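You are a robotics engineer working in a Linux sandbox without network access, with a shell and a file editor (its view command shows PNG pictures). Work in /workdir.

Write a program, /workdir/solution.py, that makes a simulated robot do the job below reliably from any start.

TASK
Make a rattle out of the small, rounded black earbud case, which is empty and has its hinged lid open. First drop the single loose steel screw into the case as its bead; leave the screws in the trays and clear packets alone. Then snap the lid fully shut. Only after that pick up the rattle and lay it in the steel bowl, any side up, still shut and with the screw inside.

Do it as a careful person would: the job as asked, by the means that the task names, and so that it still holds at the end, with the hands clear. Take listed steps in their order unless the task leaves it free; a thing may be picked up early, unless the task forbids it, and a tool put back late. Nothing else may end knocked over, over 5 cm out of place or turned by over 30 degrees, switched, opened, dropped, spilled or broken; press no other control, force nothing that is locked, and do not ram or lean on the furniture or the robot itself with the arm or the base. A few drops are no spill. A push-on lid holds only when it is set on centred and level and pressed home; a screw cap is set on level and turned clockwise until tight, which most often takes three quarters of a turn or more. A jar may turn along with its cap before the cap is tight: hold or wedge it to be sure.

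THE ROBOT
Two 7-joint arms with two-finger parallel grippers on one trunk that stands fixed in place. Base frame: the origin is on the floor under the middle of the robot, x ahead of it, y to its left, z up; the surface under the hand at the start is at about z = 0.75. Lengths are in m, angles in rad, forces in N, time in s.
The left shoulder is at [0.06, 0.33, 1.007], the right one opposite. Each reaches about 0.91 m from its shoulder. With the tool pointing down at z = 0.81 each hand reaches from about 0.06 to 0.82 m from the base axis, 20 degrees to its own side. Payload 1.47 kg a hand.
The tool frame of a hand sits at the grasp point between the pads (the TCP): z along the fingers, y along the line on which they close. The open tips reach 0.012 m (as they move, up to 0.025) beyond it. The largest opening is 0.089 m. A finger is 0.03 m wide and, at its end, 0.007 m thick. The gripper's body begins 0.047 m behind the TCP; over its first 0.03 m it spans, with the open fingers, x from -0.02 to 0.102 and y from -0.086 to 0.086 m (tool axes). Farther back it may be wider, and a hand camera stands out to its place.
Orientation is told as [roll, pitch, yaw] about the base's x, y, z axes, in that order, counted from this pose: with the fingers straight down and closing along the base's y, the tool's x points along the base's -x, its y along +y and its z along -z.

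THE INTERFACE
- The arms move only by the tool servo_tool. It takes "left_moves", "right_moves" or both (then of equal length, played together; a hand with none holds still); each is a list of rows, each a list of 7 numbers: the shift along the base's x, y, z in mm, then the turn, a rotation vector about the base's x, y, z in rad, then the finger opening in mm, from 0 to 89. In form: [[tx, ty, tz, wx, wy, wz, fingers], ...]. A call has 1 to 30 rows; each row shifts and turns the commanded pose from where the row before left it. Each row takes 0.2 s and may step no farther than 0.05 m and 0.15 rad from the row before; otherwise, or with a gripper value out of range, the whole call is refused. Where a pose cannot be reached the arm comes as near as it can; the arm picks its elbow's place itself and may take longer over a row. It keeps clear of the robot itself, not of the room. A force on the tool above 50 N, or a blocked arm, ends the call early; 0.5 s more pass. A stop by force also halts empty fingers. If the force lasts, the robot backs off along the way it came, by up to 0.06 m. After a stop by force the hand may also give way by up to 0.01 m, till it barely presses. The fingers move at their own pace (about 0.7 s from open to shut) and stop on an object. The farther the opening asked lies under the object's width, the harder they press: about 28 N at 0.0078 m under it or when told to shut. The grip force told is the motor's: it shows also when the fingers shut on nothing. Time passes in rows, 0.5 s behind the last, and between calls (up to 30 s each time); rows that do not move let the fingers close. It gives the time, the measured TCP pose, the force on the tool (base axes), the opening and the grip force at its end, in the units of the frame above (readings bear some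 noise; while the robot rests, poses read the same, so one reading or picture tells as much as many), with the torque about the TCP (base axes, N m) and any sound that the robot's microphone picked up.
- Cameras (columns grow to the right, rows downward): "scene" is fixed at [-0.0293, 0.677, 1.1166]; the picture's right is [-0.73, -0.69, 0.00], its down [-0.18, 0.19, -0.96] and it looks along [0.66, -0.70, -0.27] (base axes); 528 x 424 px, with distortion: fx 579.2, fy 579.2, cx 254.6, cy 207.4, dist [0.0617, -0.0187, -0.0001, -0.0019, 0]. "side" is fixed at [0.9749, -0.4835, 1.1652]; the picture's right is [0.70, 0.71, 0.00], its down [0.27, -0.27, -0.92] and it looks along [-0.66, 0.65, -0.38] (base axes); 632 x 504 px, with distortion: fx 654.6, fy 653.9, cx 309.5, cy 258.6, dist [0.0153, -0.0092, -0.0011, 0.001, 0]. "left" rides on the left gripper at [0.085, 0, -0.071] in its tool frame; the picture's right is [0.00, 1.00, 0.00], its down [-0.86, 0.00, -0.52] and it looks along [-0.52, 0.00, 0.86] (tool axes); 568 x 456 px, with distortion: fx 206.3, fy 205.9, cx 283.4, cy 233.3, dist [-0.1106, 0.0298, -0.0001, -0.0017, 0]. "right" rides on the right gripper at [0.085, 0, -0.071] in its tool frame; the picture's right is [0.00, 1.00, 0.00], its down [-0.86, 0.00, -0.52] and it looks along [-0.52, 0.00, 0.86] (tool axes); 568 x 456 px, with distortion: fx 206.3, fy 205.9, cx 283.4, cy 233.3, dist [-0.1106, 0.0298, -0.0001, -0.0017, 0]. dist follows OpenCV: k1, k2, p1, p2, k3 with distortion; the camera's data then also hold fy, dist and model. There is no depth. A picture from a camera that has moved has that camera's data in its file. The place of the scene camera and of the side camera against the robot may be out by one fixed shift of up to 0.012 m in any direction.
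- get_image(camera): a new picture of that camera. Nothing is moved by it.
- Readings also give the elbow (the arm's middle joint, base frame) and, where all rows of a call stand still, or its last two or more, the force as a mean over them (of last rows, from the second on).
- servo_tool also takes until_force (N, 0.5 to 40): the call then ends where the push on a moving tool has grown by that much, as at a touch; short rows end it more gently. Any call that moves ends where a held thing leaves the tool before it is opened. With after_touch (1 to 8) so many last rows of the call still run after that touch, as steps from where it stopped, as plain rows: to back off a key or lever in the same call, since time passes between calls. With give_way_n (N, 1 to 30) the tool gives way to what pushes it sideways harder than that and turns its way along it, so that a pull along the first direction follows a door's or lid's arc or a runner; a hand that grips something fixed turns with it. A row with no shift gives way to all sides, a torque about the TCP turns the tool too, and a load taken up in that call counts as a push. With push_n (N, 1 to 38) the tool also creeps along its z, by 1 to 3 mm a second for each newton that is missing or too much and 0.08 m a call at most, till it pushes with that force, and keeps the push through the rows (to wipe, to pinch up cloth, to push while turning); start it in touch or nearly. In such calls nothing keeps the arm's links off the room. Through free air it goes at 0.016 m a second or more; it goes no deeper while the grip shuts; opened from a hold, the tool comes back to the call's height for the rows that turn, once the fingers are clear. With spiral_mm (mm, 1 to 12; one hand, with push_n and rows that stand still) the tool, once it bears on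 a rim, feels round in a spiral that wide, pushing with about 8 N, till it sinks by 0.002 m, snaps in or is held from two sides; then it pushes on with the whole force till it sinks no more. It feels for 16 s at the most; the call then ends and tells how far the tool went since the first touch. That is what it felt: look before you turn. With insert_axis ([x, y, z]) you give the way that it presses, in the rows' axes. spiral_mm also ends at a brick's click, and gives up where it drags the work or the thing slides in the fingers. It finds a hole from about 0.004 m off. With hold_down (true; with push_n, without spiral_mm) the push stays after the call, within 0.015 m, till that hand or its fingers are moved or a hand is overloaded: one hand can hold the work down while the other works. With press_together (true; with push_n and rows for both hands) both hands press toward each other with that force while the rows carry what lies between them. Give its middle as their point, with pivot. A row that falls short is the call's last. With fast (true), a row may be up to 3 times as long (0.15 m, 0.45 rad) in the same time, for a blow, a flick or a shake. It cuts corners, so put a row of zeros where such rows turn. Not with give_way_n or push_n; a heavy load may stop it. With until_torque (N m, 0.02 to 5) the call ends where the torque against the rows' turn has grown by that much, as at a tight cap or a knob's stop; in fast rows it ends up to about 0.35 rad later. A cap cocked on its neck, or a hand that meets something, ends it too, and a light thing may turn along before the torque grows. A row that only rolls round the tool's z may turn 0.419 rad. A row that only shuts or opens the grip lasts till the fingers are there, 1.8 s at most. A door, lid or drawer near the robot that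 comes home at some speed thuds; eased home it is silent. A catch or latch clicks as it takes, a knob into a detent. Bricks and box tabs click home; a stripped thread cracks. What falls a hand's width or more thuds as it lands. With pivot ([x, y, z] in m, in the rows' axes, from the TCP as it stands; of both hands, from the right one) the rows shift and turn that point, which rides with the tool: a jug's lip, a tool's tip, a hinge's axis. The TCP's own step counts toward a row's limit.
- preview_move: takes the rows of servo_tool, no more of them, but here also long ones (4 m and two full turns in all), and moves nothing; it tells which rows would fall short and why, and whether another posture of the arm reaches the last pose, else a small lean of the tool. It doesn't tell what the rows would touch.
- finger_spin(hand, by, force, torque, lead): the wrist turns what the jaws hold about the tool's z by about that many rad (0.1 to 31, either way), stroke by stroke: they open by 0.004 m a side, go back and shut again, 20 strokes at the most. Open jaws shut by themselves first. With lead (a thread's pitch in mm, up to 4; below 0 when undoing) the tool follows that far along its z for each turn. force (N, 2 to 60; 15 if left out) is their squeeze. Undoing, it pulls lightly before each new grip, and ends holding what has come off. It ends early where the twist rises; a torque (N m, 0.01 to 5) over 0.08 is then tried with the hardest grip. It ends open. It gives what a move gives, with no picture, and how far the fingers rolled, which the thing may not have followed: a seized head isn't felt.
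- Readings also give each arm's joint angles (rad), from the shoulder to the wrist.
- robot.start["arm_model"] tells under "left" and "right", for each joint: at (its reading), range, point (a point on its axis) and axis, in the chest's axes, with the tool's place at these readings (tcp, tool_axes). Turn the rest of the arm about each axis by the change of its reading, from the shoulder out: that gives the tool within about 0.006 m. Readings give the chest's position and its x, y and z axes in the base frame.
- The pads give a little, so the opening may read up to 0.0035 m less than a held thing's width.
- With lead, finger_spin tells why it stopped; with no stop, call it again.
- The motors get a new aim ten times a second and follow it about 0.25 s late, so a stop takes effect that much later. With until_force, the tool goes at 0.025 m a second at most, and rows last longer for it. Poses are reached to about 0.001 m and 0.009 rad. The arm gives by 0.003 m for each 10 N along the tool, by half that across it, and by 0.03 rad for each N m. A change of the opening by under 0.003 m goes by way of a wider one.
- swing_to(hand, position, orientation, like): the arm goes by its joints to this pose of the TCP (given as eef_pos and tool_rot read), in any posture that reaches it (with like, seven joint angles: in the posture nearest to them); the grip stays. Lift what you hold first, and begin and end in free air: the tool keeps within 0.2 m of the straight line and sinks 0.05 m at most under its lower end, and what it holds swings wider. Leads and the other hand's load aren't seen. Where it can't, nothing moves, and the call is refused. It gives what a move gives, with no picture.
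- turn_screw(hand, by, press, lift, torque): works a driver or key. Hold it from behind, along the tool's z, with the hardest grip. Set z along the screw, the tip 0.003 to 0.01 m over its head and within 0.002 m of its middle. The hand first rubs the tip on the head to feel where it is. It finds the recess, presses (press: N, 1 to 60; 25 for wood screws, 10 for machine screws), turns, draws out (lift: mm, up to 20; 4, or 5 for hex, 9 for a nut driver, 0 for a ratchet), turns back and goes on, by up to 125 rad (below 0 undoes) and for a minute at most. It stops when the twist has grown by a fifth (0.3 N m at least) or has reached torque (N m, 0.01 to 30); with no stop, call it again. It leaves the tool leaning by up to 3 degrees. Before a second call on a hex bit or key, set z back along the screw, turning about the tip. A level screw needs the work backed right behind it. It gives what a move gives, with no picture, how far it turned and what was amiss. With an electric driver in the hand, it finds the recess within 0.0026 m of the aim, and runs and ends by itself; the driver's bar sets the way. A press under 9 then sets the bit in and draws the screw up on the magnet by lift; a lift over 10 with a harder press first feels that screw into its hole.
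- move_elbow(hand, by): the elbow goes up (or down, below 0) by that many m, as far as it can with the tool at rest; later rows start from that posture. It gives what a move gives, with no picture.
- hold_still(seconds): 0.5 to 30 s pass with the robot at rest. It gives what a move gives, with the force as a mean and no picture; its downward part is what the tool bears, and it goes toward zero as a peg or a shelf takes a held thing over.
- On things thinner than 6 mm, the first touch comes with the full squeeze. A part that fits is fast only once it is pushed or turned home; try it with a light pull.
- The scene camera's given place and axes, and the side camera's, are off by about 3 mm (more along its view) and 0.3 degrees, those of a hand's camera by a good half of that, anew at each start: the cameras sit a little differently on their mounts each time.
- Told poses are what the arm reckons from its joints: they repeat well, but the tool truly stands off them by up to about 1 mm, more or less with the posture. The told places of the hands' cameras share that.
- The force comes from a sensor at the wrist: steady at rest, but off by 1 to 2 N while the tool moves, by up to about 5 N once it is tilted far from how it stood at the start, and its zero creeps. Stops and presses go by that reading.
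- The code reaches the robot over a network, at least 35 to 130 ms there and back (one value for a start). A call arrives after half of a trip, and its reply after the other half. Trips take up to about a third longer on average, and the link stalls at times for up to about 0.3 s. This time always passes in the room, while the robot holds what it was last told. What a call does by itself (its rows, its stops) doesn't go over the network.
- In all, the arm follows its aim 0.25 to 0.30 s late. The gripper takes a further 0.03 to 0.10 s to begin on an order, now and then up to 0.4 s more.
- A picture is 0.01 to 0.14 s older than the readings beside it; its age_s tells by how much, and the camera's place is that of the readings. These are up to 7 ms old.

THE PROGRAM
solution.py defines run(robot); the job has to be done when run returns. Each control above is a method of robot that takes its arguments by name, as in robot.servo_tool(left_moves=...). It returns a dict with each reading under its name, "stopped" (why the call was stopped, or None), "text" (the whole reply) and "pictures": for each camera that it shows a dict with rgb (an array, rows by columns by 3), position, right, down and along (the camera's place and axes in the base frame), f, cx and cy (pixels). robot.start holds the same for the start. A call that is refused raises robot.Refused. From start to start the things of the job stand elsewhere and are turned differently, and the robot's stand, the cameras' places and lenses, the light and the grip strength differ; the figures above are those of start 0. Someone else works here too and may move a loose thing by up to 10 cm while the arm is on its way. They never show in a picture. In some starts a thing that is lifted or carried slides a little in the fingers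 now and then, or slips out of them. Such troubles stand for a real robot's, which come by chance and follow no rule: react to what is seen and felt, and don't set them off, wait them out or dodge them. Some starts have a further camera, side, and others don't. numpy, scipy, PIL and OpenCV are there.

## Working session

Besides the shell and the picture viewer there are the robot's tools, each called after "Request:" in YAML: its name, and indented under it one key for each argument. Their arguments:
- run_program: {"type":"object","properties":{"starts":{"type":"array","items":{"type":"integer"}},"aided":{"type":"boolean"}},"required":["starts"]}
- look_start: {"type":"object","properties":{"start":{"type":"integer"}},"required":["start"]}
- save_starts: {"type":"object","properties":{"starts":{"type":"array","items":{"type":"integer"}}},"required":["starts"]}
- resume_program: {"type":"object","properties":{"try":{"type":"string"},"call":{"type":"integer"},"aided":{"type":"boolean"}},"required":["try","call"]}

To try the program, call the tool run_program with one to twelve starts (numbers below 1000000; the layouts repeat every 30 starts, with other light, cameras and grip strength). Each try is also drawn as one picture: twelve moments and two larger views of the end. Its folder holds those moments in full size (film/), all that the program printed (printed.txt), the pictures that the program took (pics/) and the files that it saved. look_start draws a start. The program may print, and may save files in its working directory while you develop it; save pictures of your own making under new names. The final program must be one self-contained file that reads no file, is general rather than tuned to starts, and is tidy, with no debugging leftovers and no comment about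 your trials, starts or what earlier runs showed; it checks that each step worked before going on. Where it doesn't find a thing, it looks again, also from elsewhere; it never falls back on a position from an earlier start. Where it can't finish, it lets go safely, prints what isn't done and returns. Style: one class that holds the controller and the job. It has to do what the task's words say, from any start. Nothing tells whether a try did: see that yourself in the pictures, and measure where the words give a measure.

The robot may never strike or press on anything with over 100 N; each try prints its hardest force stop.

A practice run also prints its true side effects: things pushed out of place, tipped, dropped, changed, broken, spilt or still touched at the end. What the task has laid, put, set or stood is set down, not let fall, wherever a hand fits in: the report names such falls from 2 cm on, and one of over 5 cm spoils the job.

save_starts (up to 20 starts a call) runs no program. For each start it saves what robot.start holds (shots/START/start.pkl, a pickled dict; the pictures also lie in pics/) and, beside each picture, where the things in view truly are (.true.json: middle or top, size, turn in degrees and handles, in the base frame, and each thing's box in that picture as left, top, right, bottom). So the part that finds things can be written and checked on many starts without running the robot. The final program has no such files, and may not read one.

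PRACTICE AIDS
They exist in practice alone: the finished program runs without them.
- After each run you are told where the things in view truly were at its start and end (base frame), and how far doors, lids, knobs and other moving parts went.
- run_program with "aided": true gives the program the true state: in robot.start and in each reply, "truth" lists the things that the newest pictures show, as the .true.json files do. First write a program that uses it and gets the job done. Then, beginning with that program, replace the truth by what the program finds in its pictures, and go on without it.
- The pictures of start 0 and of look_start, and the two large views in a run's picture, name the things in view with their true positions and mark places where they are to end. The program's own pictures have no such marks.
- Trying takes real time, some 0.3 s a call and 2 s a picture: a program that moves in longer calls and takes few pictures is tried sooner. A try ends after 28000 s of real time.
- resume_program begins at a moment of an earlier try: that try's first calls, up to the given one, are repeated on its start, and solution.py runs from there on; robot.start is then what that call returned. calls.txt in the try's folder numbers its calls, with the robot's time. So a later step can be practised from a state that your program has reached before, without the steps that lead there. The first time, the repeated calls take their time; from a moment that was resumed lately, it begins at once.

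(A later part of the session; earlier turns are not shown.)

Request:
run_program:
  starts: [2,3,4,5,6,7,8,9,10,11,12,13]
  aided: true

```text
start 2: the program ran to its end; ended at 78 s after 68 calls; force stops 0; side effects: none; picture: runs/006_start2/film.png
truly, at the start (base frame, m): screw middle [0.379, 0.029, 0.752], turned 18.0 degrees; earbud case middle [0.549, -0.117, 0.76], turned -42.0 degrees; earbud case lid middle [0.57, -0.094, 0.789], turned to 100.0 degrees (shut 0.0, open 100.0); steel bowl middle [0.482, 0.218, 0.773], turned -146.0 degrees; blanking plate middle [0.604, 0.024, 0.768], turned 180.0 degrees; blanking plate middle [0.668, 0.035, 0.782], turned -97.0 degrees; blanking plate middle [0.653, 0.027, 0.766], turned 37.0 degrees; blanking plate middle [0.656, 0.0, 0.765], turned -180.0 degrees; green bottle cap middle [0.641, -0.038, 0.762], turned -90.0 degrees; blanking plate middle [0.692, 0.039, 0.764], turned -97.0 degrees; fennel sachet middle [0.655, -0.039, 0.754], its own corners [[0.614, -0.004, 0.754], [0.614, -0.074, 0.754], [0.695, -0.074, 0.754], [0.695, -0.004, 0.754]], 100% lying open; jute sacking middle [0.674, -0.344, 0.76], its own corners [[0.472, -0.115, 0.753], [0.569, -0.646, 0.752], [0.899, -0.586, 0.754], [0.796, -0.077, 0.754]], 70% lying open; black phone middle [0.649, -0.149, 0.759], turned -71.0 degrees; blanking plate middle [0.726, 0.011, 0.774], turned 152.0 degrees; socket insert middle [0.721, 0.022, 0.76], turned 7.0 degrees; piano switch rocker middle [0.779, 0.223, 0.771], turned to 0.0 degrees (shut 0.0, open 10.0)
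truly, at the end (base frame, m): screw middle [0.482, 0.223, 0.765], turned -164.0 degrees; earbud case middle [0.482, 0.216, 0.764], turned -85.0 degrees; earbud case lid middle [0.481, 0.216, 0.779], turned to 0.1 degrees (shut 0.0, open 100.0); steel bowl middle [0.482, 0.218, 0.773], turned -146.0 degrees; clear wrapper middle [0.684, 0.425, 0.754], its own corners [[0.713, 0.368, 0.752], [0.73, 0.467, 0.752], [0.66, 0.483, 0.755], [0.635, 0.386, 0.752]], 98% lying open; wrapped screw packet middle [0.766, 0.274, 0.757], its own corners [[0.784, 0.258, 0.757], [0.775, 0.296, 0.756], [0.747, 0.289, 0.757], [0.757, 0.251, 0.757]], 100% lying open; green card scrap middle [0.66, 0.534, 0.753], its own corners [[0.631, 0.55, 0.753], [0.666, 0.501, 0.753], [0.689, 0.518, 0.752], [0.654, 0.566, 0.754]], 100% lying open; blanking plate middle [0.604, 0.024, 0.768], turned 180.0 degrees; clear switch sleeve middle [0.774, 0.242, 0.761], its own corners [[0.81, 0.191, 0.762], [0.778, 0.306, 0.759], [0.739, 0.296, 0.759], [0.769, 0.179, 0.762]], 83% lying open; piano switch rocker middle [0.779, 0.223, 0.771], turned to 0.0 degrees (shut 0.0, open 10.0); wrapped piano switch middle [0.779, 0.223, 0.761], turned 105.0 degrees; blanking plate middle [0.668, 0.035, 0.782], turned -97.0 degrees; blanking plate middle [0.653, 0.027, 0.766], turned 37.0 degrees; packed screw middle [0.795, 0.357, 0.755], turned -105.0 degrees; wrapped screw packet middle [0.799, 0.354, 0.757], its own corners [[0.793, 0.377, 0.756], [0.778, 0.342, 0.756], [0.805, 0.331, 0.757], [0.818, 0.367, 0.757]], 100% lying open; packed screw middle [0.803, 0.355, 0.755], turned 61.0 degrees
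truly, parts that move: earbud case lid turns from 0 (shut) to 100 (open) degrees: 100 at the start, -0 to 100 on the way, 0.1 at the end; piano switch rocker turns from 0 (shut) to 10 (open) degrees: 0 at the start, 0 to 0 on the way, 0 at the end

start 3: the program ran to its end; ended at 66 s after 66 calls; force stops 0; side effects: none; picture: runs/006_start3/film.png
truly, at the start (base frame, m): screw middle [0.58, 0.004, 0.752], turned 98.0 degrees; earbud case middle [0.549, -0.067, 0.76], turned -42.0 degrees; earbud case lid middle [0.57, -0.044, 0.789], turned to 100.0 degrees (shut 0.0, open 100.0); steel bowl middle [0.439, 0.16, 0.773], turned -106.0 degrees; blanking plate middle [0.604, 0.074, 0.768], turned 180.0 degrees; blanking plate middle [0.668, 0.085, 0.782], turned -97.0 degrees; blanking plate middle [0.653, 0.077, 0.766], turned 37.0 degrees; blanking plate middle [0.656, 0.05, 0.765], turned -180.0 degrees; green bottle cap middle [0.641, 0.012, 0.762], turned -90.0 degrees; black phone middle [0.649, -0.099, 0.759], turned -71.0 degrees; blanking plate middle [0.692, 0.089, 0.764], turned -97.0 degrees; jute sacking middle [0.674, -0.294, 0.76], its own corners [[0.472, -0.065, 0.753], [0.569, -0.596, 0.752], [0.899, -0.536, 0.754], [0.796, -0.027, 0.754]], 70% lying open; fennel sachet middle [0.655, 0.011, 0.754], its own corners [[0.614, 0.046, 0.754], [0.614, -0.024, 0.754], [0.695, -0.024, 0.754], [0.695, 0.046, 0.754]], 100% lying open; blanking plate middle [0.726, 0.061, 0.774], turned 152.0 degrees; socket insert middle [0.721, 0.072, 0.76], turned 7.0 degrees; small oil bottle middle [0.753, -0.054, 0.765], turned 111.0 degrees
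truly, at the end (base frame, m): screw middle [0.431, 0.165, 0.765], turned 34.0 degrees; earbud case middle [0.44, 0.158, 0.764], turned -58.0 degrees; earbud case lid middle [0.439, 0.158, 0.778], turned to -0.0 degrees (shut 0.0, open 100.0); steel bowl middle [0.439, 0.16, 0.773], turned -106.0 degrees; blanking plate middle [0.604, 0.074, 0.768], turned 180.0 degrees; blanking plate middle [0.653, 0.077, 0.766], turned 37.0 degrees; green bottle cap middle [0.641, 0.012, 0.762], turned -90.0 degrees; blanking plate middle [0.668, 0.085, 0.782], turned -97.0 degrees; blanking plate middle [0.656, 0.05, 0.765], turned -180.0 degrees; fennel sachet middle [0.655, 0.011, 0.754], its own corners [[0.614, 0.046, 0.754], [0.614, -0.024, 0.754], [0.695, -0.024, 0.754], [0.695, 0.046, 0.754]], 100% lying open; blanking plate middle [0.692, 0.089, 0.764], turned -97.0 degrees; blanking plate middle [0.726, 0.061, 0.774], turned 152.0 degrees; socket insert middle [0.721, 0.072, 0.76], turned 7.0 degrees; black phone middle [0.65, -0.1, 0.759], turned -70.0 degrees; small oil bottle middle [0.753, -0.054, 0.765], turned 111.0 degrees; pink string middle [0.772, -0.009, 0.754]
truly, parts that move: earbud case lid turns from 0 (shut) to 100 (open) degrees: 100 at the start, -0 to 100 on the way, -0 at the end; piano switch rocker turns from 0 (shut) to 10 (open) degrees: 0 at the start, 0 to 0 on the way, 0 at the end

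start 4: the program ran to its end; ended at 87 s after 86 calls; force stops 0; side effects: none; picture: runs/006_start4/film.png
truly, at the start (base frame, m): screw middle [0.442, 0.001, 0.752], turned -125.0 degrees; earbud case middle [0.549, -0.117, 0.76], turned -42.0 degrees; earbud case lid middle [0.57, -0.094, 0.789], turned to 100.0 degrees (shut 0.0, open 100.0); steel bowl middle [0.431, 0.157, 0.773], turned 179.0 degrees; blanking plate middle [0.604, 0.024, 0.768], turned 180.0 degrees; blanking plate middle [0.668, 0.035, 0.782], turned -97.0 degrees; blanking plate middle [0.653, 0.027, 0.766], turned 37.0 degrees; blanking plate middle [0.656, 0.0, 0.765], turned -180.0 degrees; green bottle cap middle [0.641, -0.038, 0.762], turned -90.0 degrees; blanking plate middle [0.692, 0.039, 0.764], turned -97.0 degrees; fennel sachet middle [0.655, -0.039, 0.754], its own corners [[0.614, -0.004, 0.754], [0.614, -0.074, 0.754], [0.695, -0.074, 0.754], [0.695, -0.004, 0.754]], 100% lying open; blanking plate middle [0.726, 0.011, 0.774], turned 152.0 degrees; socket insert middle [0.721, 0.022, 0.76], turned 7.0 degrees; black phone middle [0.649, -0.149, 0.759], turned -71.0 degrees; piano switch rocker middle [0.779, 0.223, 0.771], turned to 0.0 degrees (shut 0.0, open 10.0); jute sacking middle [0.674, -0.344, 0.76], its own corners [[0.472, -0.115, 0.753], [0.569, -0.646, 0.752], [0.899, -0.586, 0.754], [0.796, -0.077, 0.754]], 70% lying open
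truly, at the end (base frame, m): screw middle [0.43, 0.164, 0.765], turned -122.0 degrees; earbud case middle [0.432, 0.155, 0.764], turned -57.0 degrees; earbud case lid middle [0.431, 0.154, 0.778], turned to -0.0 degrees (shut 0.0, open 100.0); steel bowl middle [0.431, 0.157, 0.773], turned 179.0 degrees; blanking plate middle [0.604, 0.024, 0.768], turned 180.0 degrees; blanking plate middle [0.653, 0.027, 0.766], turned 37.0 degrees; blanking plate middle [0.668, 0.035, 0.782], turned -97.0 degrees; blanking plate middle [0.656, 0.001, 0.765], turned 180.0 degrees; green bottle cap middle [0.641, -0.037, 0.762], turned -90.0 degrees; blanking plate middle [0.692, 0.039, 0.764], turned -97.0 degrees; fennel sachet middle [0.654, -0.038, 0.754], its own corners [[0.614, -0.003, 0.754], [0.614, -0.073, 0.754], [0.695, -0.073, 0.754], [0.695, -0.003, 0.754]], 100% lying open; socket insert middle [0.721, 0.022, 0.76], turned 7.0 degrees; blanking plate middle [0.726, 0.011, 0.774], turned 152.0 degrees; black phone middle [0.651, -0.15, 0.759], turned -70.0 degrees; piano switch rocker middle [0.779, 0.223, 0.771], turned to 0.0 degrees (shut 0.0, open 10.0); small oil bottle middle [0.752, -0.104, 0.765], turned 111.0 degrees
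truly, parts that move: earbud case lid turns from 0 (shut) to 100 (open) degrees: 100 at the start, -0 to 100 on the way, -0 at the end; piano switch rocker turns from 0 (shut) to 10 (open) degrees: 0 at the start, 0 to 0 on the way, 0 at the end

start 5: the program ran to its end; ended at 70 s after 66 calls; force stops 0; side effects: none; picture: runs/006_start5/film.png
truly, at the start (base frame, m): screw middle [0.35, 0.082, 0.752], turned -8.0 degrees; earbud case middle [0.499, -0.167, 0.76], turned -42.0 degrees; earbud case lid middle [0.52, -0.144, 0.789], turned to 100.0 degrees (shut 0.0, open 100.0); steel bowl middle [0.445, 0.21, 0.773], turned -86.0 degrees; blanking plate middle [0.554, -0.026, 0.768], turned 180.0 degrees; blanking plate middle [0.618, -0.015, 0.782], turned -97.0 degrees; blanking plate middle [0.603, -0.023, 0.766], turned 37.0 degrees; blanking plate middle [0.606, -0.05, 0.765], turned -180.0 degrees; blanking plate middle [0.642, -0.011, 0.764], turned -97.0 degrees; green bottle cap middle [0.591, -0.088, 0.762], turned -90.0 degrees; fennel sachet middle [0.605, -0.089, 0.754], its own corners [[0.564, -0.054, 0.754], [0.564, -0.124, 0.754], [0.645, -0.124, 0.754], [0.645, -0.054, 0.754]], 100% lying open; blanking plate middle [0.676, -0.039, 0.774], turned 152.0 degrees; black phone middle [0.599, -0.199, 0.759], turned -71.0 degrees; socket insert middle [0.671, -0.028, 0.76], turned 7.0 degrees; piano switch rocker middle [0.729, 0.173, 0.771], turned to 0.0 degrees (shut 0.0, open 10.0); wrapped piano switch middle [0.729, 0.173, 0.761], turned 105.0 degrees
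truly, at the end (base frame, m): screw middle [0.442, 0.22, 0.765], turned -143.0 degrees; earbud case middle [0.446, 0.209, 0.764], turned -55.0 degrees; earbud case lid middle [0.445, 0.208, 0.778], turned to -0.0 degrees (shut 0.0, open 100.0); steel bowl middle [0.445, 0.21, 0.773], turned -86.0 degrees; blanking plate middle [0.554, -0.026, 0.768], turned 180.0 degrees; blanking plate middle [0.618, -0.015, 0.782], turned -97.0 degrees; blanking plate middle [0.603, -0.023, 0.766], turned 37.0 degrees; blanking plate middle [0.642, -0.011, 0.764], turned -97.0 degrees; blanking plate middle [0.606, -0.05, 0.765], turned 180.0 degrees; piano switch rocker middle [0.729, 0.173, 0.771], turned to 0.0 degrees (shut 0.0, open 10.0); clear switch sleeve middle [0.724, 0.192, 0.761], its own corners [[0.76, 0.141, 0.762], [0.728, 0.256, 0.759], [0.689, 0.246, 0.759], [0.719, 0.129, 0.762]], 83% lying open; packed screw middle [0.712, 0.224, 0.755], turned -76.0 degrees; wrapped piano switch middle [0.729, 0.173, 0.761], turned 105.0 degrees; wrapped screw packet middle [0.716, 0.224, 0.757], its own corners [[0.734, 0.208, 0.757], [0.725, 0.246, 0.756], [0.697, 0.239, 0.757], [0.707, 0.202, 0.757]], 100% lying open; packed screw middle [0.72, 0.223, 0.755], turned 112.0 degrees; socket insert middle [0.671, -0.028, 0.76], turned 7.0 degrees
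truly, parts that move: earbud case lid turns from 0 (shut) to 100 (open) degrees: 100 at the start, -0 to 100 on the way, -0 at the end; piano switch rocker turns from 0 (shut) to 10 (open) degrees: 0 at the start, 0 to 0 on the way, 0 at the end

start 6: the program ran to its end; ended at 103 s after 95 calls; force stops 0; side effects: none; picture: runs/006_start6/film.png
truly, at the start (base frame, m): screw middle [0.394, -0.306, 0.752], turned 65.0 degrees; earbud case middle [0.549, -0.167, 0.76], turned -42.0 degrees; earbud case lid middle [0.57, -0.144, 0.789], turned to 100.0 degrees (shut 0.0, open 100.0); steel bowl middle [0.554, 0.101, 0.773], turned -26.0 degrees; jute sacking middle [0.674, -0.394, 0.76], its own corners [[0.472, -0.165, 0.753], [0.568, -0.696, 0.752], [0.899, -0.636, 0.754], [0.796, -0.127, 0.754]], 70% lying open; black phone middle [0.649, -0.199, 0.759], turned -71.0 degrees; blanking plate middle [0.604, -0.026, 0.768], turned 180.0 degrees; blanking plate middle [0.668, -0.015, 0.782], turned -97.0 degrees; blanking plate middle [0.653, -0.023, 0.766], turned 37.0 degrees; blanking plate middle [0.656, -0.05, 0.765], turned -180.0 degrees; green bottle cap middle [0.641, -0.088, 0.762], turned -90.0 degrees; blanking plate middle [0.692, -0.011, 0.764], turned -97.0 degrees; fennel sachet middle [0.655, -0.089, 0.754], its own corners [[0.614, -0.054, 0.754], [0.614, -0.124, 0.754], [0.695, -0.124, 0.754], [0.695, -0.054, 0.754]], 100% lying open
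truly, at the end (base frame, m): screw middle [0.394, -0.306, 0.752], turned 65.0 degrees; earbud case middle [0.549, -0.167, 0.76], turned -42.0 degrees; earbud case lid middle [0.57, -0.144, 0.789], turned to 100.0 degrees (shut 0.0, open 100.0); steel bowl middle [0.554, 0.101, 0.773], turned -26.0 degrees; blanking plate middle [0.668, -0.015, 0.782], turned -97.0 degrees; blanking plate middle [0.604, -0.026, 0.768], turned 180.0 degrees; blanking plate middle [0.653, -0.023, 0.766], turned 37.0 degrees; blanking plate middle [0.656, -0.05, 0.765], turned -180.0 degrees; blanking plate middle [0.692, -0.011, 0.764], turned -97.0 degrees; green bottle cap middle [0.641, -0.088, 0.762], turned -90.0 degrees; blanking plate middle [0.726, -0.039, 0.774], turned 152.0 degrees; socket insert middle [0.721, -0.028, 0.76], turned 7.0 degrees; fennel sachet middle [0.655, -0.089, 0.754], its own corners [[0.614, -0.054, 0.754], [0.614, -0.124, 0.754], [0.695, -0.124, 0.754], [0.695, -0.054, 0.754]], 100% lying open; piano switch rocker middle [0.779, 0.173, 0.771], turned to 0.0 degrees (shut 0.0, open 10.0); wrapped piano switch middle [0.779, 0.173, 0.761], turned 105.0 degrees; clear switch sleeve middle [0.774, 0.192, 0.761], its own corners [[0.81, 0.141, 0.762], [0.778, 0.256, 0.759], [0.739, 0.246, 0.759], [0.769, 0.129, 0.762]], 83% lying open
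truly, parts that move: earbud case lid turns from 0 (shut) to 100 (open) degrees: 100 at the start, 100 to 100 on the way, 100 at the end; piano switch rocker turns from 0 (shut) to 10 (open) degrees: 0 at the start, 0 to 0 on the way, 0 at the end

start 7: the program ran to its end; ended at 77 s after 68 calls; force stops 0; side effects: none; picture: runs/006_start7/film.png
truly, at the start (base frame, m): screw middle [0.465, 0.048, 0.752], turned 177.0 degrees; earbud case middle [0.499, -0.117, 0.76], turned -42.0 degrees; earbud case lid middle [0.52, -0.094, 0.789], turned to 100.0 degrees (shut 0.0, open 100.0); steel bowl middle [0.501, 0.288, 0.773], turned 126.0 degrees; blanking plate middle [0.554, 0.024, 0.768], turned 180.0 degrees; black phone middle [0.599, -0.149, 0.759], turned -71.0 degrees; green bottle cap middle [0.591, -0.038, 0.762], turned -90.0 degrees; blanking plate middle [0.618, 0.035, 0.782], turned -97.0 degrees; blanking plate middle [0.603, 0.027, 0.766], turned 37.0 degrees; fennel sachet middle [0.605, -0.039, 0.754], its own corners [[0.564, -0.004, 0.754], [0.564, -0.074, 0.754], [0.645, -0.074, 0.754], [0.645, -0.004, 0.754]], 100% lying open; blanking plate middle [0.606, 0.0, 0.765], turned -180.0 degrees; jute sacking middle [0.624, -0.344, 0.76], its own corners [[0.422, -0.115, 0.753], [0.519, -0.646, 0.752], [0.849, -0.586, 0.754], [0.746, -0.077, 0.754]], 70% lying open; blanking plate middle [0.642, 0.039, 0.764], turned -97.0 degrees; small oil bottle middle [0.703, -0.104, 0.765], turned 111.0 degrees; blanking plate middle [0.676, 0.011, 0.774], turned 152.0 degrees; socket insert middle [0.671, 0.022, 0.76], turned 7.0 degrees
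truly, at the end (base frame, m): screw middle [0.5, 0.294, 0.765], turned 25.0 degrees; earbud case middle [0.501, 0.287, 0.764], turned -75.0 degrees; earbud case lid middle [0.5, 0.286, 0.778], turned to 0.0 degrees (shut 0.0, open 100.0); steel bowl middle [0.501, 0.288, 0.773], turned 126.0 degrees; clear wrapper middle [0.634, 0.425, 0.754], its own corners [[0.663, 0.368, 0.752], [0.68, 0.467, 0.752], [0.61, 0.483, 0.755], [0.585, 0.386, 0.752]], 98% lying open; green card scrap middle [0.61, 0.534, 0.753], its own corners [[0.581, 0.55, 0.753], [0.616, 0.501, 0.753], [0.639, 0.518, 0.752], [0.604, 0.566, 0.754]], 100% lying open; wrapped screw packet middle [0.716, 0.274, 0.757], its own corners [[0.734, 0.258, 0.757], [0.725, 0.296, 0.756], [0.697, 0.289, 0.757], [0.707, 0.252, 0.757]], 100% lying open; wrapped screw packet middle [0.749, 0.354, 0.757], its own corners [[0.743, 0.377, 0.756], [0.728, 0.342, 0.756], [0.755, 0.331, 0.757], [0.768, 0.367, 0.757]], 100% lying open; clear switch sleeve middle [0.724, 0.242, 0.761], its own corners [[0.76, 0.191, 0.762], [0.728, 0.306, 0.759], [0.689, 0.296, 0.759], [0.719, 0.179, 0.762]], 83% lying open; clear switch sleeve middle [0.76, 0.385, 0.761], its own corners [[0.76, 0.448, 0.762], [0.72, 0.335, 0.759], [0.759, 0.321, 0.759], [0.8, 0.434, 0.762]], 84% lying open; piano switch rocker middle [0.767, 0.404, 0.771], turned to 0.0 degrees (shut 0.0, open 10.0); piano switch rocker middle [0.729, 0.223, 0.771], turned to 0.0 degrees (shut 0.0, open 10.0); wrapped piano switch middle [0.767, 0.404, 0.761], turned -110.0 degrees; wrapped piano switch middle [0.729, 0.223, 0.761], turned 105.0 degrees; piano switch rocker middle [0.759, 0.534, 0.771], turned to 0.0 degrees (shut 0.0, open 10.0); wrapped piano switch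 middle [0.759, 0.534, 0.761], turned -35.0 degrees
truly, parts that move: earbud case lid turns from 0 (shut) to 100 (open) degrees: 100 at the start, -0 to 100 on the way, 0 at the end; piano switch rocker turns from 0 (shut) to 10 (open) degrees: 0 at the start, 0 to 0 on the way, 0 at the end; piano switch rocker turns from 0 (shut) to 10 (open) degrees: 0 at the start, 0 to 0 on the way, 0 at the end; piano switch rocker turns from 0 (shut) to 10 (open) degrees: 0 at the start, 0 to 0 on the way, 0 at the end; piano switch rocker turns from 0 (shut) to 10 (open) degrees: 0 at the start, 0 to 0 on the way, 0 at the end

start 8: the program ran to its end; ended at 94 s after 96 calls; force stops 0; side effects: earbud case is still touched; picture: runs/006_start8/film.png
truly, at the start (base frame, m): screw middle [0.418, -0.042, 0.752], turned 180.0 degrees; earbud case middle [0.499, -0.167, 0.76], turned -42.0 degrees; earbud case lid middle [0.52, -0.144, 0.789], turned to 100.0 degrees (shut 0.0, open 100.0); steel bowl middle [0.453, 0.189, 0.773], turned 140.0 degrees; blanking plate middle [0.554, -0.026, 0.768], turned 180.0 degrees; blanking plate middle [0.618, -0.015, 0.782], turned -97.0 degrees; blanking plate middle [0.603, -0.023, 0.766], turned 37.0 degrees; blanking plate middle [0.606, -0.05, 0.765], turned -180.0 degrees; green bottle cap middle [0.591, -0.088, 0.762], turned -90.0 degrees; blanking plate middle [0.642, -0.011, 0.764], turned -97.0 degrees; fennel sachet middle [0.605, -0.089, 0.754], its own corners [[0.564, -0.054, 0.754], [0.564, -0.124, 0.754], [0.645, -0.124, 0.754], [0.645, -0.054, 0.754]], 100% lying open; blanking plate middle [0.676, -0.039, 0.774], turned 152.0 degrees; socket insert middle [0.671, -0.028, 0.76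], turned 7.0 degrees; piano switch rocker middle [0.729, 0.173, 0.771], turned to 0.0 degrees (shut 0.0, open 10.0); black phone middle [0.599, -0.199, 0.759], turned -71.0 degrees; wrapped piano switch middle [0.729, 0.173, 0.761], turned 105.0 degrees
truly, at the end (base frame, m): screw middle [0.447, -0.306, 0.756], turned -59.0 degrees; earbud case middle [0.545, 0.031, 0.781], turned -66.0 degrees; earbud case lid middle [0.573, 0.043, 0.81], turned to 99.3 degrees (shut 0.0, open 100.0); steel bowl middle [0.451, 0.193, 0.773], turned 139.0 degrees; blanking plate middle [0.554, -0.026, 0.768], turned 180.0 degrees; blanking plate middle [0.603, -0.023, 0.766], turned 37.0 degrees; blanking plate middle [0.618, -0.015, 0.782], turned -97.0 degrees; blanking plate middle [0.606, -0.05, 0.765], turned -180.0 degrees; blanking plate middle [0.642, -0.011, 0.764], turned -97.0 degrees; green bottle cap middle [0.591, -0.088, 0.762], turned -90.0 degrees; fennel sachet middle [0.605, -0.089, 0.754], its own corners [[0.564, -0.054, 0.754], [0.564, -0.124, 0.754], [0.645, -0.124, 0.754], [0.645, -0.054, 0.754]], 100% lying open; socket insert middle [0.671, -0.028, 0.76], turned 7.0 degrees; blanking plate middle [0.676, -0.039, 0.774], turned 152.0 degrees; pink string middle [0.722, -0.109, 0.754]; piano switch rocker middle [0.729, 0.173, 0.771], turned to 0.0 degrees (shut 0.0, open 10.0); clear wrapper middle [0.759, -0.056, 0.756], its own corners [[0.722, -0.055, 0.756], [0.766, -0.093, 0.764], [0.798, -0.059, 0.753], [0.753, -0.02, 0.762]], 100% lying open
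truly, parts that move: earbud case lid turns from 0 (shut) to 100 (open) degrees: 100 at the start, 99.1 to 100 on the way, 99.3 at the end; piano switch rocker turns from 0 (shut) to 10 (open) degrees: 0 at the start, 0 to 0 on the way, 0 at the end

start 9: the program ran to its end; ended at 78 s after 68 calls; force stops 0; side effects: none; picture: runs/006_start9/film.png
truly, at the start (base frame, m): screw middle [0.441, -0.189, 0.752], turned -10.0 degrees; earbud case middle [0.549, -0.117, 0.76], turned -42.0 degrees; earbud case lid middle [0.57, -0.094, 0.789], turned to 100.0 degrees (shut 0.0, open 100.0); steel bowl middle [0.552, 0.264, 0.773], turned -71.0 degrees; blanking plate middle [0.604, 0.024, 0.768], turned 180.0 degrees; blanking plate middle [0.668, 0.035, 0.782], turned -97.0 degrees; blanking plate middle [0.653, 0.027, 0.766], turned 37.0 degrees; blanking plate middle [0.656, 0.0, 0.765], turned -180.0 degrees; green bottle cap middle [0.641, -0.038, 0.762], turned -90.0 degrees; blanking plate middle [0.692, 0.039, 0.764], turned -97.0 degrees; black phone middle [0.649, -0.149, 0.759], turned -71.0 degrees; fennel sachet middle [0.655, -0.039, 0.754], its own corners [[0.614, -0.004, 0.754], [0.614, -0.074, 0.754], [0.695, -0.074, 0.754], [0.695, -0.004, 0.754]], 100% lying open; blanking plate middle [0.726, 0.011, 0.774], turned 152.0 degrees; jute sacking middle [0.674, -0.344, 0.76], its own corners [[0.472, -0.115, 0.753], [0.569, -0.646, 0.752], [0.899, -0.586, 0.754], [0.796, -0.077, 0.754]], 70% lying open; socket insert middle [0.721, 0.022, 0.76], turned 7.0 degrees; piano switch rocker middle [0.779, 0.223, 0.771], turned to 0.0 degrees (shut 0.0, open 10.0)
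truly, at the end (base frame, m): screw middle [0.552, 0.27, 0.765], turned 178.0 degrees; earbud case middle [0.552, 0.262, 0.764], turned -77.0 degrees; earbud case lid middle [0.551, 0.262, 0.778], turned to -0.0 degrees (shut 0.0, open 100.0); steel bowl middle [0.552, 0.264, 0.773], turned -71.0 degrees; clear wrapper middle [0.684, 0.425, 0.754], its own corners [[0.713, 0.368, 0.752], [0.73, 0.467, 0.752], [0.66, 0.483, 0.755], [0.635, 0.386, 0.752]], 98% lying open; green card scrap middle [0.66, 0.534, 0.753], its own corners [[0.631, 0.55, 0.753], [0.666, 0.501, 0.753], [0.689, 0.518, 0.752], [0.654, 0.566, 0.754]], 100% lying open; packed screw middle [0.762, 0.274, 0.755], turned -76.0 degrees; wrapped screw packet middle [0.766, 0.274, 0.757], its own corners [[0.784, 0.258, 0.757], [0.775, 0.296, 0.756], [0.747, 0.289, 0.757], [0.757, 0.251, 0.757]], 100% lying open; packed screw middle [0.77, 0.273, 0.755], turned 112.0 degrees; clear switch sleeve middle [0.774, 0.242, 0.761], its own corners [[0.81, 0.191, 0.762], [0.778, 0.306, 0.759], [0.739, 0.296, 0.759], [0.769, 0.179, 0.762]], 83% lying open; packed screw middle [0.795, 0.357, 0.755], turned -105.0 degrees; wrapped screw packet middle [0.799, 0.354, 0.757], its own corners [[0.793, 0.377, 0.756], [0.778, 0.342, 0.756], [0.805, 0.331, 0.757], [0.818, 0.367, 0.757]], 100% lying open; piano switch rocker middle [0.779, 0.223, 0.771], turned to 0.0 degrees (shut 0.0, open 10.0); packed screw middle [0.803, 0.355, 0.755], turned 61.0 degrees; wrapped piano switch middle [0.779, 0.223, 0.761], turned 105.0 degrees; clear switch sleeve middle [0.81, 0.385, 0.761], its own corners [[0.81, 0.448, 0.762], [0.77, 0.335, 0.759], [0.809, 0.321, 0.759], [0.85, 0.434, 0.762]], 84% lying open
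truly, parts that move: earbud case lid turns from 0 (shut) to 100 (open) degrees: 100 at the start, -0 to 100 on the way, -0 at the end; piano switch rocker turns from 0 (shut) to 10 (open) degrees: 0 at the start, 0 to 0 on the way, 0 at the end; piano switch rocker turns from 0 (shut) to 10 (open) degrees: 0 at the start, 0 to 0 on the way, 0 at the end; piano switch rocker turns from 0 (shut) to 10 (open) degrees: 0 at the start, 0 to 0 on the way, 0 at the end; piano switch rocker turns from 0 (shut) to 10 (open) degrees: 0 at the start, 0 to 0 on the way, 0 at the end

start 10: the program ran to its end; ended at 73 s after 66 calls; force stops 0; side effects: none; picture: runs/006_start10/film.png
truly, at the start (base frame, m): screw middle [0.46, -0.059, 0.752], turned -151.0 degrees; earbud case middle [0.499, -0.167, 0.76], turned -42.0 degrees; earbud case lid middle [0.52, -0.144, 0.789], turned to 100.0 degrees (shut 0.0, open 100.0); steel bowl middle [0.482, 0.086, 0.773], turned 100.0 degrees; blanking plate middle [0.554, -0.026, 0.768], turned 180.0 degrees; black phone middle [0.599, -0.199, 0.759], turned -71.0 degrees; blanking plate middle [0.618, -0.015, 0.782], turned -97.0 degrees; blanking plate middle [0.603, -0.023, 0.766], turned 37.0 degrees; blanking plate middle [0.606, -0.05, 0.765], turned -180.0 degrees; green bottle cap middle [0.591, -0.088, 0.762], turned -90.0 degrees; jute sacking middle [0.624, -0.394, 0.76], its own corners [[0.422, -0.165, 0.753], [0.518, -0.696, 0.752], [0.849, -0.636, 0.754], [0.746, -0.127, 0.754]], 70% lying open; blanking plate middle [0.642, -0.011, 0.764], turned -97.0 degrees; fennel sachet middle [0.605, -0.089, 0.754], its own corners [[0.564, -0.054, 0.754], [0.564, -0.124, 0.754], [0.645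, -0.124, 0.754], [0.645, -0.054, 0.754]], 100% lying open; blanking plate middle [0.676, -0.039, 0.774], turned 152.0 degrees; socket insert middle [0.671, -0.028, 0.76], turned 7.0 degrees; small oil bottle middle [0.703, -0.154, 0.765], turned 111.0 degrees
truly, at the end (base frame, m): screw middle [0.48, 0.093, 0.765], turned -146.0 degrees; earbud case middle [0.483, 0.084, 0.764], turned -65.0 degrees; earbud case lid middle [0.482, 0.083, 0.778], turned to -0.0 degrees (shut 0.0, open 100.0); steel bowl middle [0.482, 0.086, 0.773], turned 100.0 degrees; blanking plate middle [0.554, -0.026, 0.768], turned 180.0 degrees; blanking plate middle [0.618, -0.015, 0.782], turned -97.0 degrees; blanking plate middle [0.603, -0.023, 0.766], turned 37.0 degrees; blanking plate middle [0.606, -0.05, 0.765], turned 180.0 degrees; green bottle cap middle [0.591, -0.088, 0.762], turned -90.0 degrees; blanking plate middle [0.642, -0.011, 0.764], turned -97.0 degrees; fennel sachet middle [0.605, -0.089, 0.754], its own corners [[0.564, -0.054, 0.754], [0.564, -0.124, 0.754], [0.645, -0.124, 0.754], [0.645, -0.054, 0.754]], 100% lying open; blanking plate middle [0.676, -0.039, 0.774], turned 152.0 degrees; socket insert middle [0.671, -0.028, 0.76], turned 7.0 degrees; black phone middle [0.6, -0.2, 0.759], turned -70.0 degrees; pink string middle [0.722, -0.109, 0.754]; small oil bottle middle [0.703, -0.154, 0.765], turned 111.0 degrees
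truly, parts that move: earbud case lid turns from 0 (shut) to 100 (open) degrees: 100 at the start, -0 to 100 on the way, -0 at the end; piano switch rocker turns from 0 (shut) to 10 (open) degrees: 0 at the start, 0 to 0 on the way, 0 at the end

start 11: the program ran to its end; ended at 89 s after 81 calls; force stops 0; side effects: none; picture: runs/006_start11/film.png
truly, at the start (base frame, m): screw middle [0.405, 0.152, 0.752], turned 158.0 degrees; earbud case middle [0.549, -0.117, 0.76], turned -42.0 degrees; earbud case lid middle [0.57, -0.094, 0.789], turned to 100.0 degrees (shut 0.0, open 100.0); steel bowl middle [0.506, 0.234, 0.773], turned -17.0 degrees; blanking plate middle [0.604, 0.024, 0.768], turned 180.0 degrees; blanking plate middle [0.668, 0.035, 0.782], turned -97.0 degrees; blanking plate middle [0.653, 0.027, 0.766], turned 37.0 degrees; black phone middle [0.649, -0.149, 0.759], turned -71.0 degrees; blanking plate middle [0.656, 0.0, 0.765], turned -180.0 degrees; blanking plate middle [0.692, 0.039, 0.764], turned -97.0 degrees; green bottle cap middle [0.641, -0.038, 0.762], turned -90.0 degrees; fennel sachet middle [0.655, -0.039, 0.754], its own corners [[0.614, -0.004, 0.754], [0.614, -0.074, 0.754], [0.695, -0.074, 0.754], [0.695, -0.004, 0.754]], 100% lying open; blanking plate middle [0.726, 0.011, 0.774], turned 152.0 degrees; socket insert middle [0.721, 0.022, 0.76], turned 7.0 degrees; jute sacking middle [0.674, -0.344, 0.76], its own corners [[0.472, -0.115, 0.753], [0.569, -0.646, 0.752], [0.899, -0.586, 0.754], [0.796, -0.077, 0.754]], 70% lying open; piano switch rocker middle [0.779, 0.223, 0.771], turned to 0.0 degrees (shut 0.0, open 10.0)
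truly, at the end (base frame, m): screw middle [0.501, 0.241, 0.765], turned -17.0 degrees; earbud case middle [0.506, 0.233, 0.764], turned -82.0 degrees; earbud case lid middle [0.505, 0.233, 0.778], turned to -0.0 degrees (shut 0.0, open 100.0); steel bowl middle [0.506, 0.234, 0.773], turned -17.0 degrees; clear wrapper middle [0.684, 0.425, 0.754], its own corners [[0.713, 0.368, 0.752], [0.73, 0.467, 0.752], [0.66, 0.483, 0.755], [0.635, 0.386, 0.752]], 98% lying open; packed screw middle [0.762, 0.274, 0.755], turned -76.0 degrees; green card scrap middle [0.66, 0.534, 0.753], its own corners [[0.631, 0.55, 0.753], [0.666, 0.501, 0.753], [0.689, 0.518, 0.752], [0.654, 0.566, 0.754]], 100% lying open; wrapped screw packet middle [0.766, 0.274, 0.757], its own corners [[0.784, 0.258, 0.757], [0.775, 0.296, 0.756], [0.747, 0.289, 0.757], [0.757, 0.251, 0.757]], 100% lying open; clear switch sleeve middle [0.774, 0.242, 0.761], its own corners [[0.81, 0.191, 0.762], [0.778, 0.306, 0.759], [0.739, 0.296, 0.759], [0.769, 0.179, 0.762]], 83% lying open; piano switch rocker middle [0.779, 0.223, 0.771], turned to 0.0 degrees (shut 0.0, open 10.0); wrapped piano switch middle [0.779, 0.223, 0.761], turned 105.0 degrees; packed screw middle [0.795, 0.357, 0.755], turned -105.0 degrees; wrapped screw packet middle [0.799, 0.354, 0.757], its own corners [[0.793, 0.377, 0.756], [0.778, 0.342, 0.756], [0.805, 0.331, 0.757], [0.818, 0.367, 0.757]], 100% lying open; blanking plate middle [0.604, 0.024, 0.768], turned 180.0 degrees; packed screw middle [0.803, 0.355, 0.755], turned 61.0 degrees; clear switch sleeve middle [0.81, 0.385, 0.761], its own corners [[0.81, 0.448, 0.762], [0.77, 0.335, 0.759], [0.809, 0.321, 0.759], [0.85, 0.434, 0.762]], 84% lying open
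truly, parts that move: earbud case lid turns from 0 (shut) to 100 (open) degrees: 100 at the start, -0 to 100 on the way, -0 at the end; piano switch rocker turns from 0 (shut) to 10 (open) degrees: 0 at the start, 0 to 0 on the way, 0 at the end

start 12: the program ran to its end; ended at 77 s after 68 calls; force stops 0; side effects: none; picture: runs/006_start12/film.png
truly, at the start (base frame, m): screw middle [0.386, 0.097, 0.752], turned -168.0 degrees; earbud case middle [0.549, -0.117, 0.76], turned -42.0 degrees; earbud case lid middle [0.57, -0.094, 0.789], turned to 100.0 degrees (shut 0.0, open 100.0); steel bowl middle [0.489, 0.241, 0.773], turned 16.0 degrees; blanking plate middle [0.604, 0.024, 0.768], turned 180.0 degrees; black phone middle [0.649, -0.149, 0.759], turned -71.0 degrees; blanking plate middle [0.668, 0.035, 0.782], turned -97.0 degrees; blanking plate middle [0.653, 0.027, 0.766], turned 37.0 degrees; blanking plate middle [0.656, 0.0, 0.765], turned -180.0 degrees; green bottle cap middle [0.641, -0.038, 0.762], turned -90.0 degrees; jute sacking middle [0.674, -0.344, 0.76], its own corners [[0.472, -0.115, 0.753], [0.569, -0.646, 0.752], [0.899, -0.586, 0.754], [0.796, -0.077, 0.754]], 70% lying open; blanking plate middle [0.692, 0.039, 0.764], turned -97.0 degrees; fennel sachet middle [0.655, -0.039, 0.754], its own corners [[0.614, -0.004, 0.754], [0.614, -0.074, 0.754], [0.695, -0.074, 0.754], [0.695, -0.004, 0.754]], 100% lying open
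truly, at the end (base frame, m): screw middle [0.483, 0.25, 0.765], turned 25.0 degrees; earbud case middle [0.488, 0.238, 0.764], turned -82.0 degrees; earbud case lid middle [0.487, 0.238, 0.778], turned to -0.0 degrees (shut 0.0, open 100.0); steel bowl middle [0.489, 0.241, 0.773], turned 16.0 degrees; clear wrapper middle [0.684, 0.425, 0.754], its own corners [[0.713, 0.368, 0.752], [0.73, 0.467, 0.752], [0.66, 0.483, 0.755], [0.635, 0.386, 0.752]], 98% lying open; green card scrap middle [0.66, 0.534, 0.753], its own corners [[0.631, 0.55, 0.753], [0.666, 0.501, 0.753], [0.689, 0.518, 0.752], [0.654, 0.566, 0.754]], 100% lying open; wrapped screw packet middle [0.766, 0.274, 0.757], its own corners [[0.784, 0.258, 0.757], [0.775, 0.296, 0.756], [0.747, 0.289, 0.757], [0.757, 0.251, 0.757]], 100% lying open; clear switch sleeve middle [0.774, 0.242, 0.761], its own corners [[0.81, 0.191, 0.762], [0.778, 0.306, 0.759], [0.739, 0.296, 0.759], [0.769, 0.179, 0.762]], 83% lying open; piano switch rocker middle [0.779, 0.223, 0.771], turned to 0.0 degrees (shut 0.0, open 10.0); wrapped piano switch middle [0.779, 0.223, 0.761], turned 105.0 degrees; blanking plate middle [0.604, 0.024, 0.768], turned 180.0 degrees; wrapped screw packet middle [0.799, 0.354, 0.757], its own corners [[0.793, 0.377, 0.756], [0.778, 0.342, 0.756], [0.805, 0.331, 0.757], [0.818, 0.367, 0.757]], 100% lying open; clear switch sleeve middle [0.81, 0.385, 0.761], its own corners [[0.81, 0.448, 0.762], [0.77, 0.335, 0.759], [0.809, 0.321, 0.759], [0.85, 0.434, 0.762]], 84% lying open; blanking plate middle [0.668, 0.035, 0.782], turned -97.0 degrees; blanking plate middle [0.653, 0.027, 0.766], turned 37.0 degrees; piano switch rocker middle [0.817, 0.404, 0.771], turned to 0.0 degrees (shut 0.0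, open 10.0)
truly, parts that move: earbud case lid turns from 0 (shut) to 100 (open) degrees: 100 at the start, -0 to 100 on the way, -0 at the end; piano switch rocker turns from 0 (shut) to 10 (open) degrees: 0 at the start, 0 to 0 on the way, 0 at the end; piano switch rocker turns from 0 (shut) to 10 (open) degrees: 0 at the start, 0 to 0 on the way, 0 at the end; piano switch rocker turns from 0 (shut) to 10 (open) degrees: 0 at the start, 0 to 0 on the way, 0 at the end

start 13: the program ran to its end; ended at 96 s after 95 calls; force stops 0; side effects: none; picture: runs/006_start13/film.png
truly, at the start (base frame, m): screw middle [0.331, -0.21, 0.752], turned 168.0 degrees; earbud case middle [0.499, -0.166, 0.76], turned -42.0 degrees; earbud case lid middle [0.52, -0.144, 0.789], turned to 100.0 degrees (shut 0.0, open 100.0); steel bowl middle [0.402, 0.052, 0.773], turned 106.0 degrees; jute sacking middle [0.624, -0.394, 0.76], its own corners [[0.422, -0.165, 0.753], [0.519, -0.696, 0.752], [0.849, -0.636, 0.754], [0.746, -0.126, 0.754]], 70% lying open; black phone middle [0.599, -0.199, 0.759], turned -71.0 degrees; blanking plate middle [0.554, -0.026, 0.768], turned 180.0 degrees; blanking plate middle [0.618, -0.015, 0.782], turned -97.0 degrees; blanking plate middle [0.603, -0.023, 0.766], turned 37.0 degrees; blanking plate middle [0.606, -0.05, 0.765], turned -180.0 degrees; small oil bottle middle [0.703, -0.153, 0.765], turned 111.0 degrees; green bottle cap middle [0.591, -0.088, 0.762], turned -90.0 degrees; blanking plate middle [0.642, -0.011, 0.764], turned -96.0 degrees; fennel sachet middle [0.605, -0.089, 0.754], its own corners [[0.564, -0.054, 0.754], [0.564, -0.124, 0.754], [0.645, -0.124, 0.754], [0.645, -0.054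, 0.754]], 100% lying open; oil bottle cap middle [0.724, -0.145, 0.766], turned 111.0 degrees; blanking plate middle [0.676, -0.039, 0.774], turned 152.0 degrees
truly, at the end (base frame, m): screw middle [0.331, -0.21, 0.752], turned 168.0 degrees; earbud case middle [0.499, -0.166, 0.76], turned -42.0 degrees; earbud case lid middle [0.52, -0.144, 0.789], turned to 100.0 degrees (shut 0.0, open 100.0); steel bowl middle [0.402, 0.052, 0.773], turned 106.0 degrees; blanking plate middle [0.554, -0.026, 0.768], turned 180.0 degrees; blanking plate middle [0.618, -0.015, 0.782], turned -97.0 degrees; blanking plate middle [0.603, -0.023, 0.766], turned 37.0 degrees; blanking plate middle [0.606, -0.05, 0.765], turned -180.0 degrees; green bottle cap middle [0.591, -0.088, 0.762], turned -90.0 degrees; blanking plate middle [0.642, -0.011, 0.764], turned -96.0 degrees; fennel sachet middle [0.605, -0.089, 0.754], its own corners [[0.564, -0.054, 0.754], [0.564, -0.124, 0.754], [0.645, -0.124, 0.754], [0.645, -0.054, 0.754]], 100% lying open; blanking plate middle [0.676, -0.039, 0.774], turned 152.0 degrees; socket insert middle [0.671, -0.028, 0.76], turned 7.0 degrees; black phone middle [0.599, -0.199, 0.759], turned -71.0 degrees; small oil bottle middle [0.703, -0.153, 0.765], turned 111.0 degrees; pink string middle [0.722, -0.109, 0.754]
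truly, parts that move: earbud case lid turns from 0 (shut) to 100 (open) degrees: 100 at the start, 100 to 100 on the way, 100 at the end; piano switch rocker turns from 0 (shut) to 10 (open) degrees: 0 at the start, 0 to 0 on the way, 0 at the end
```

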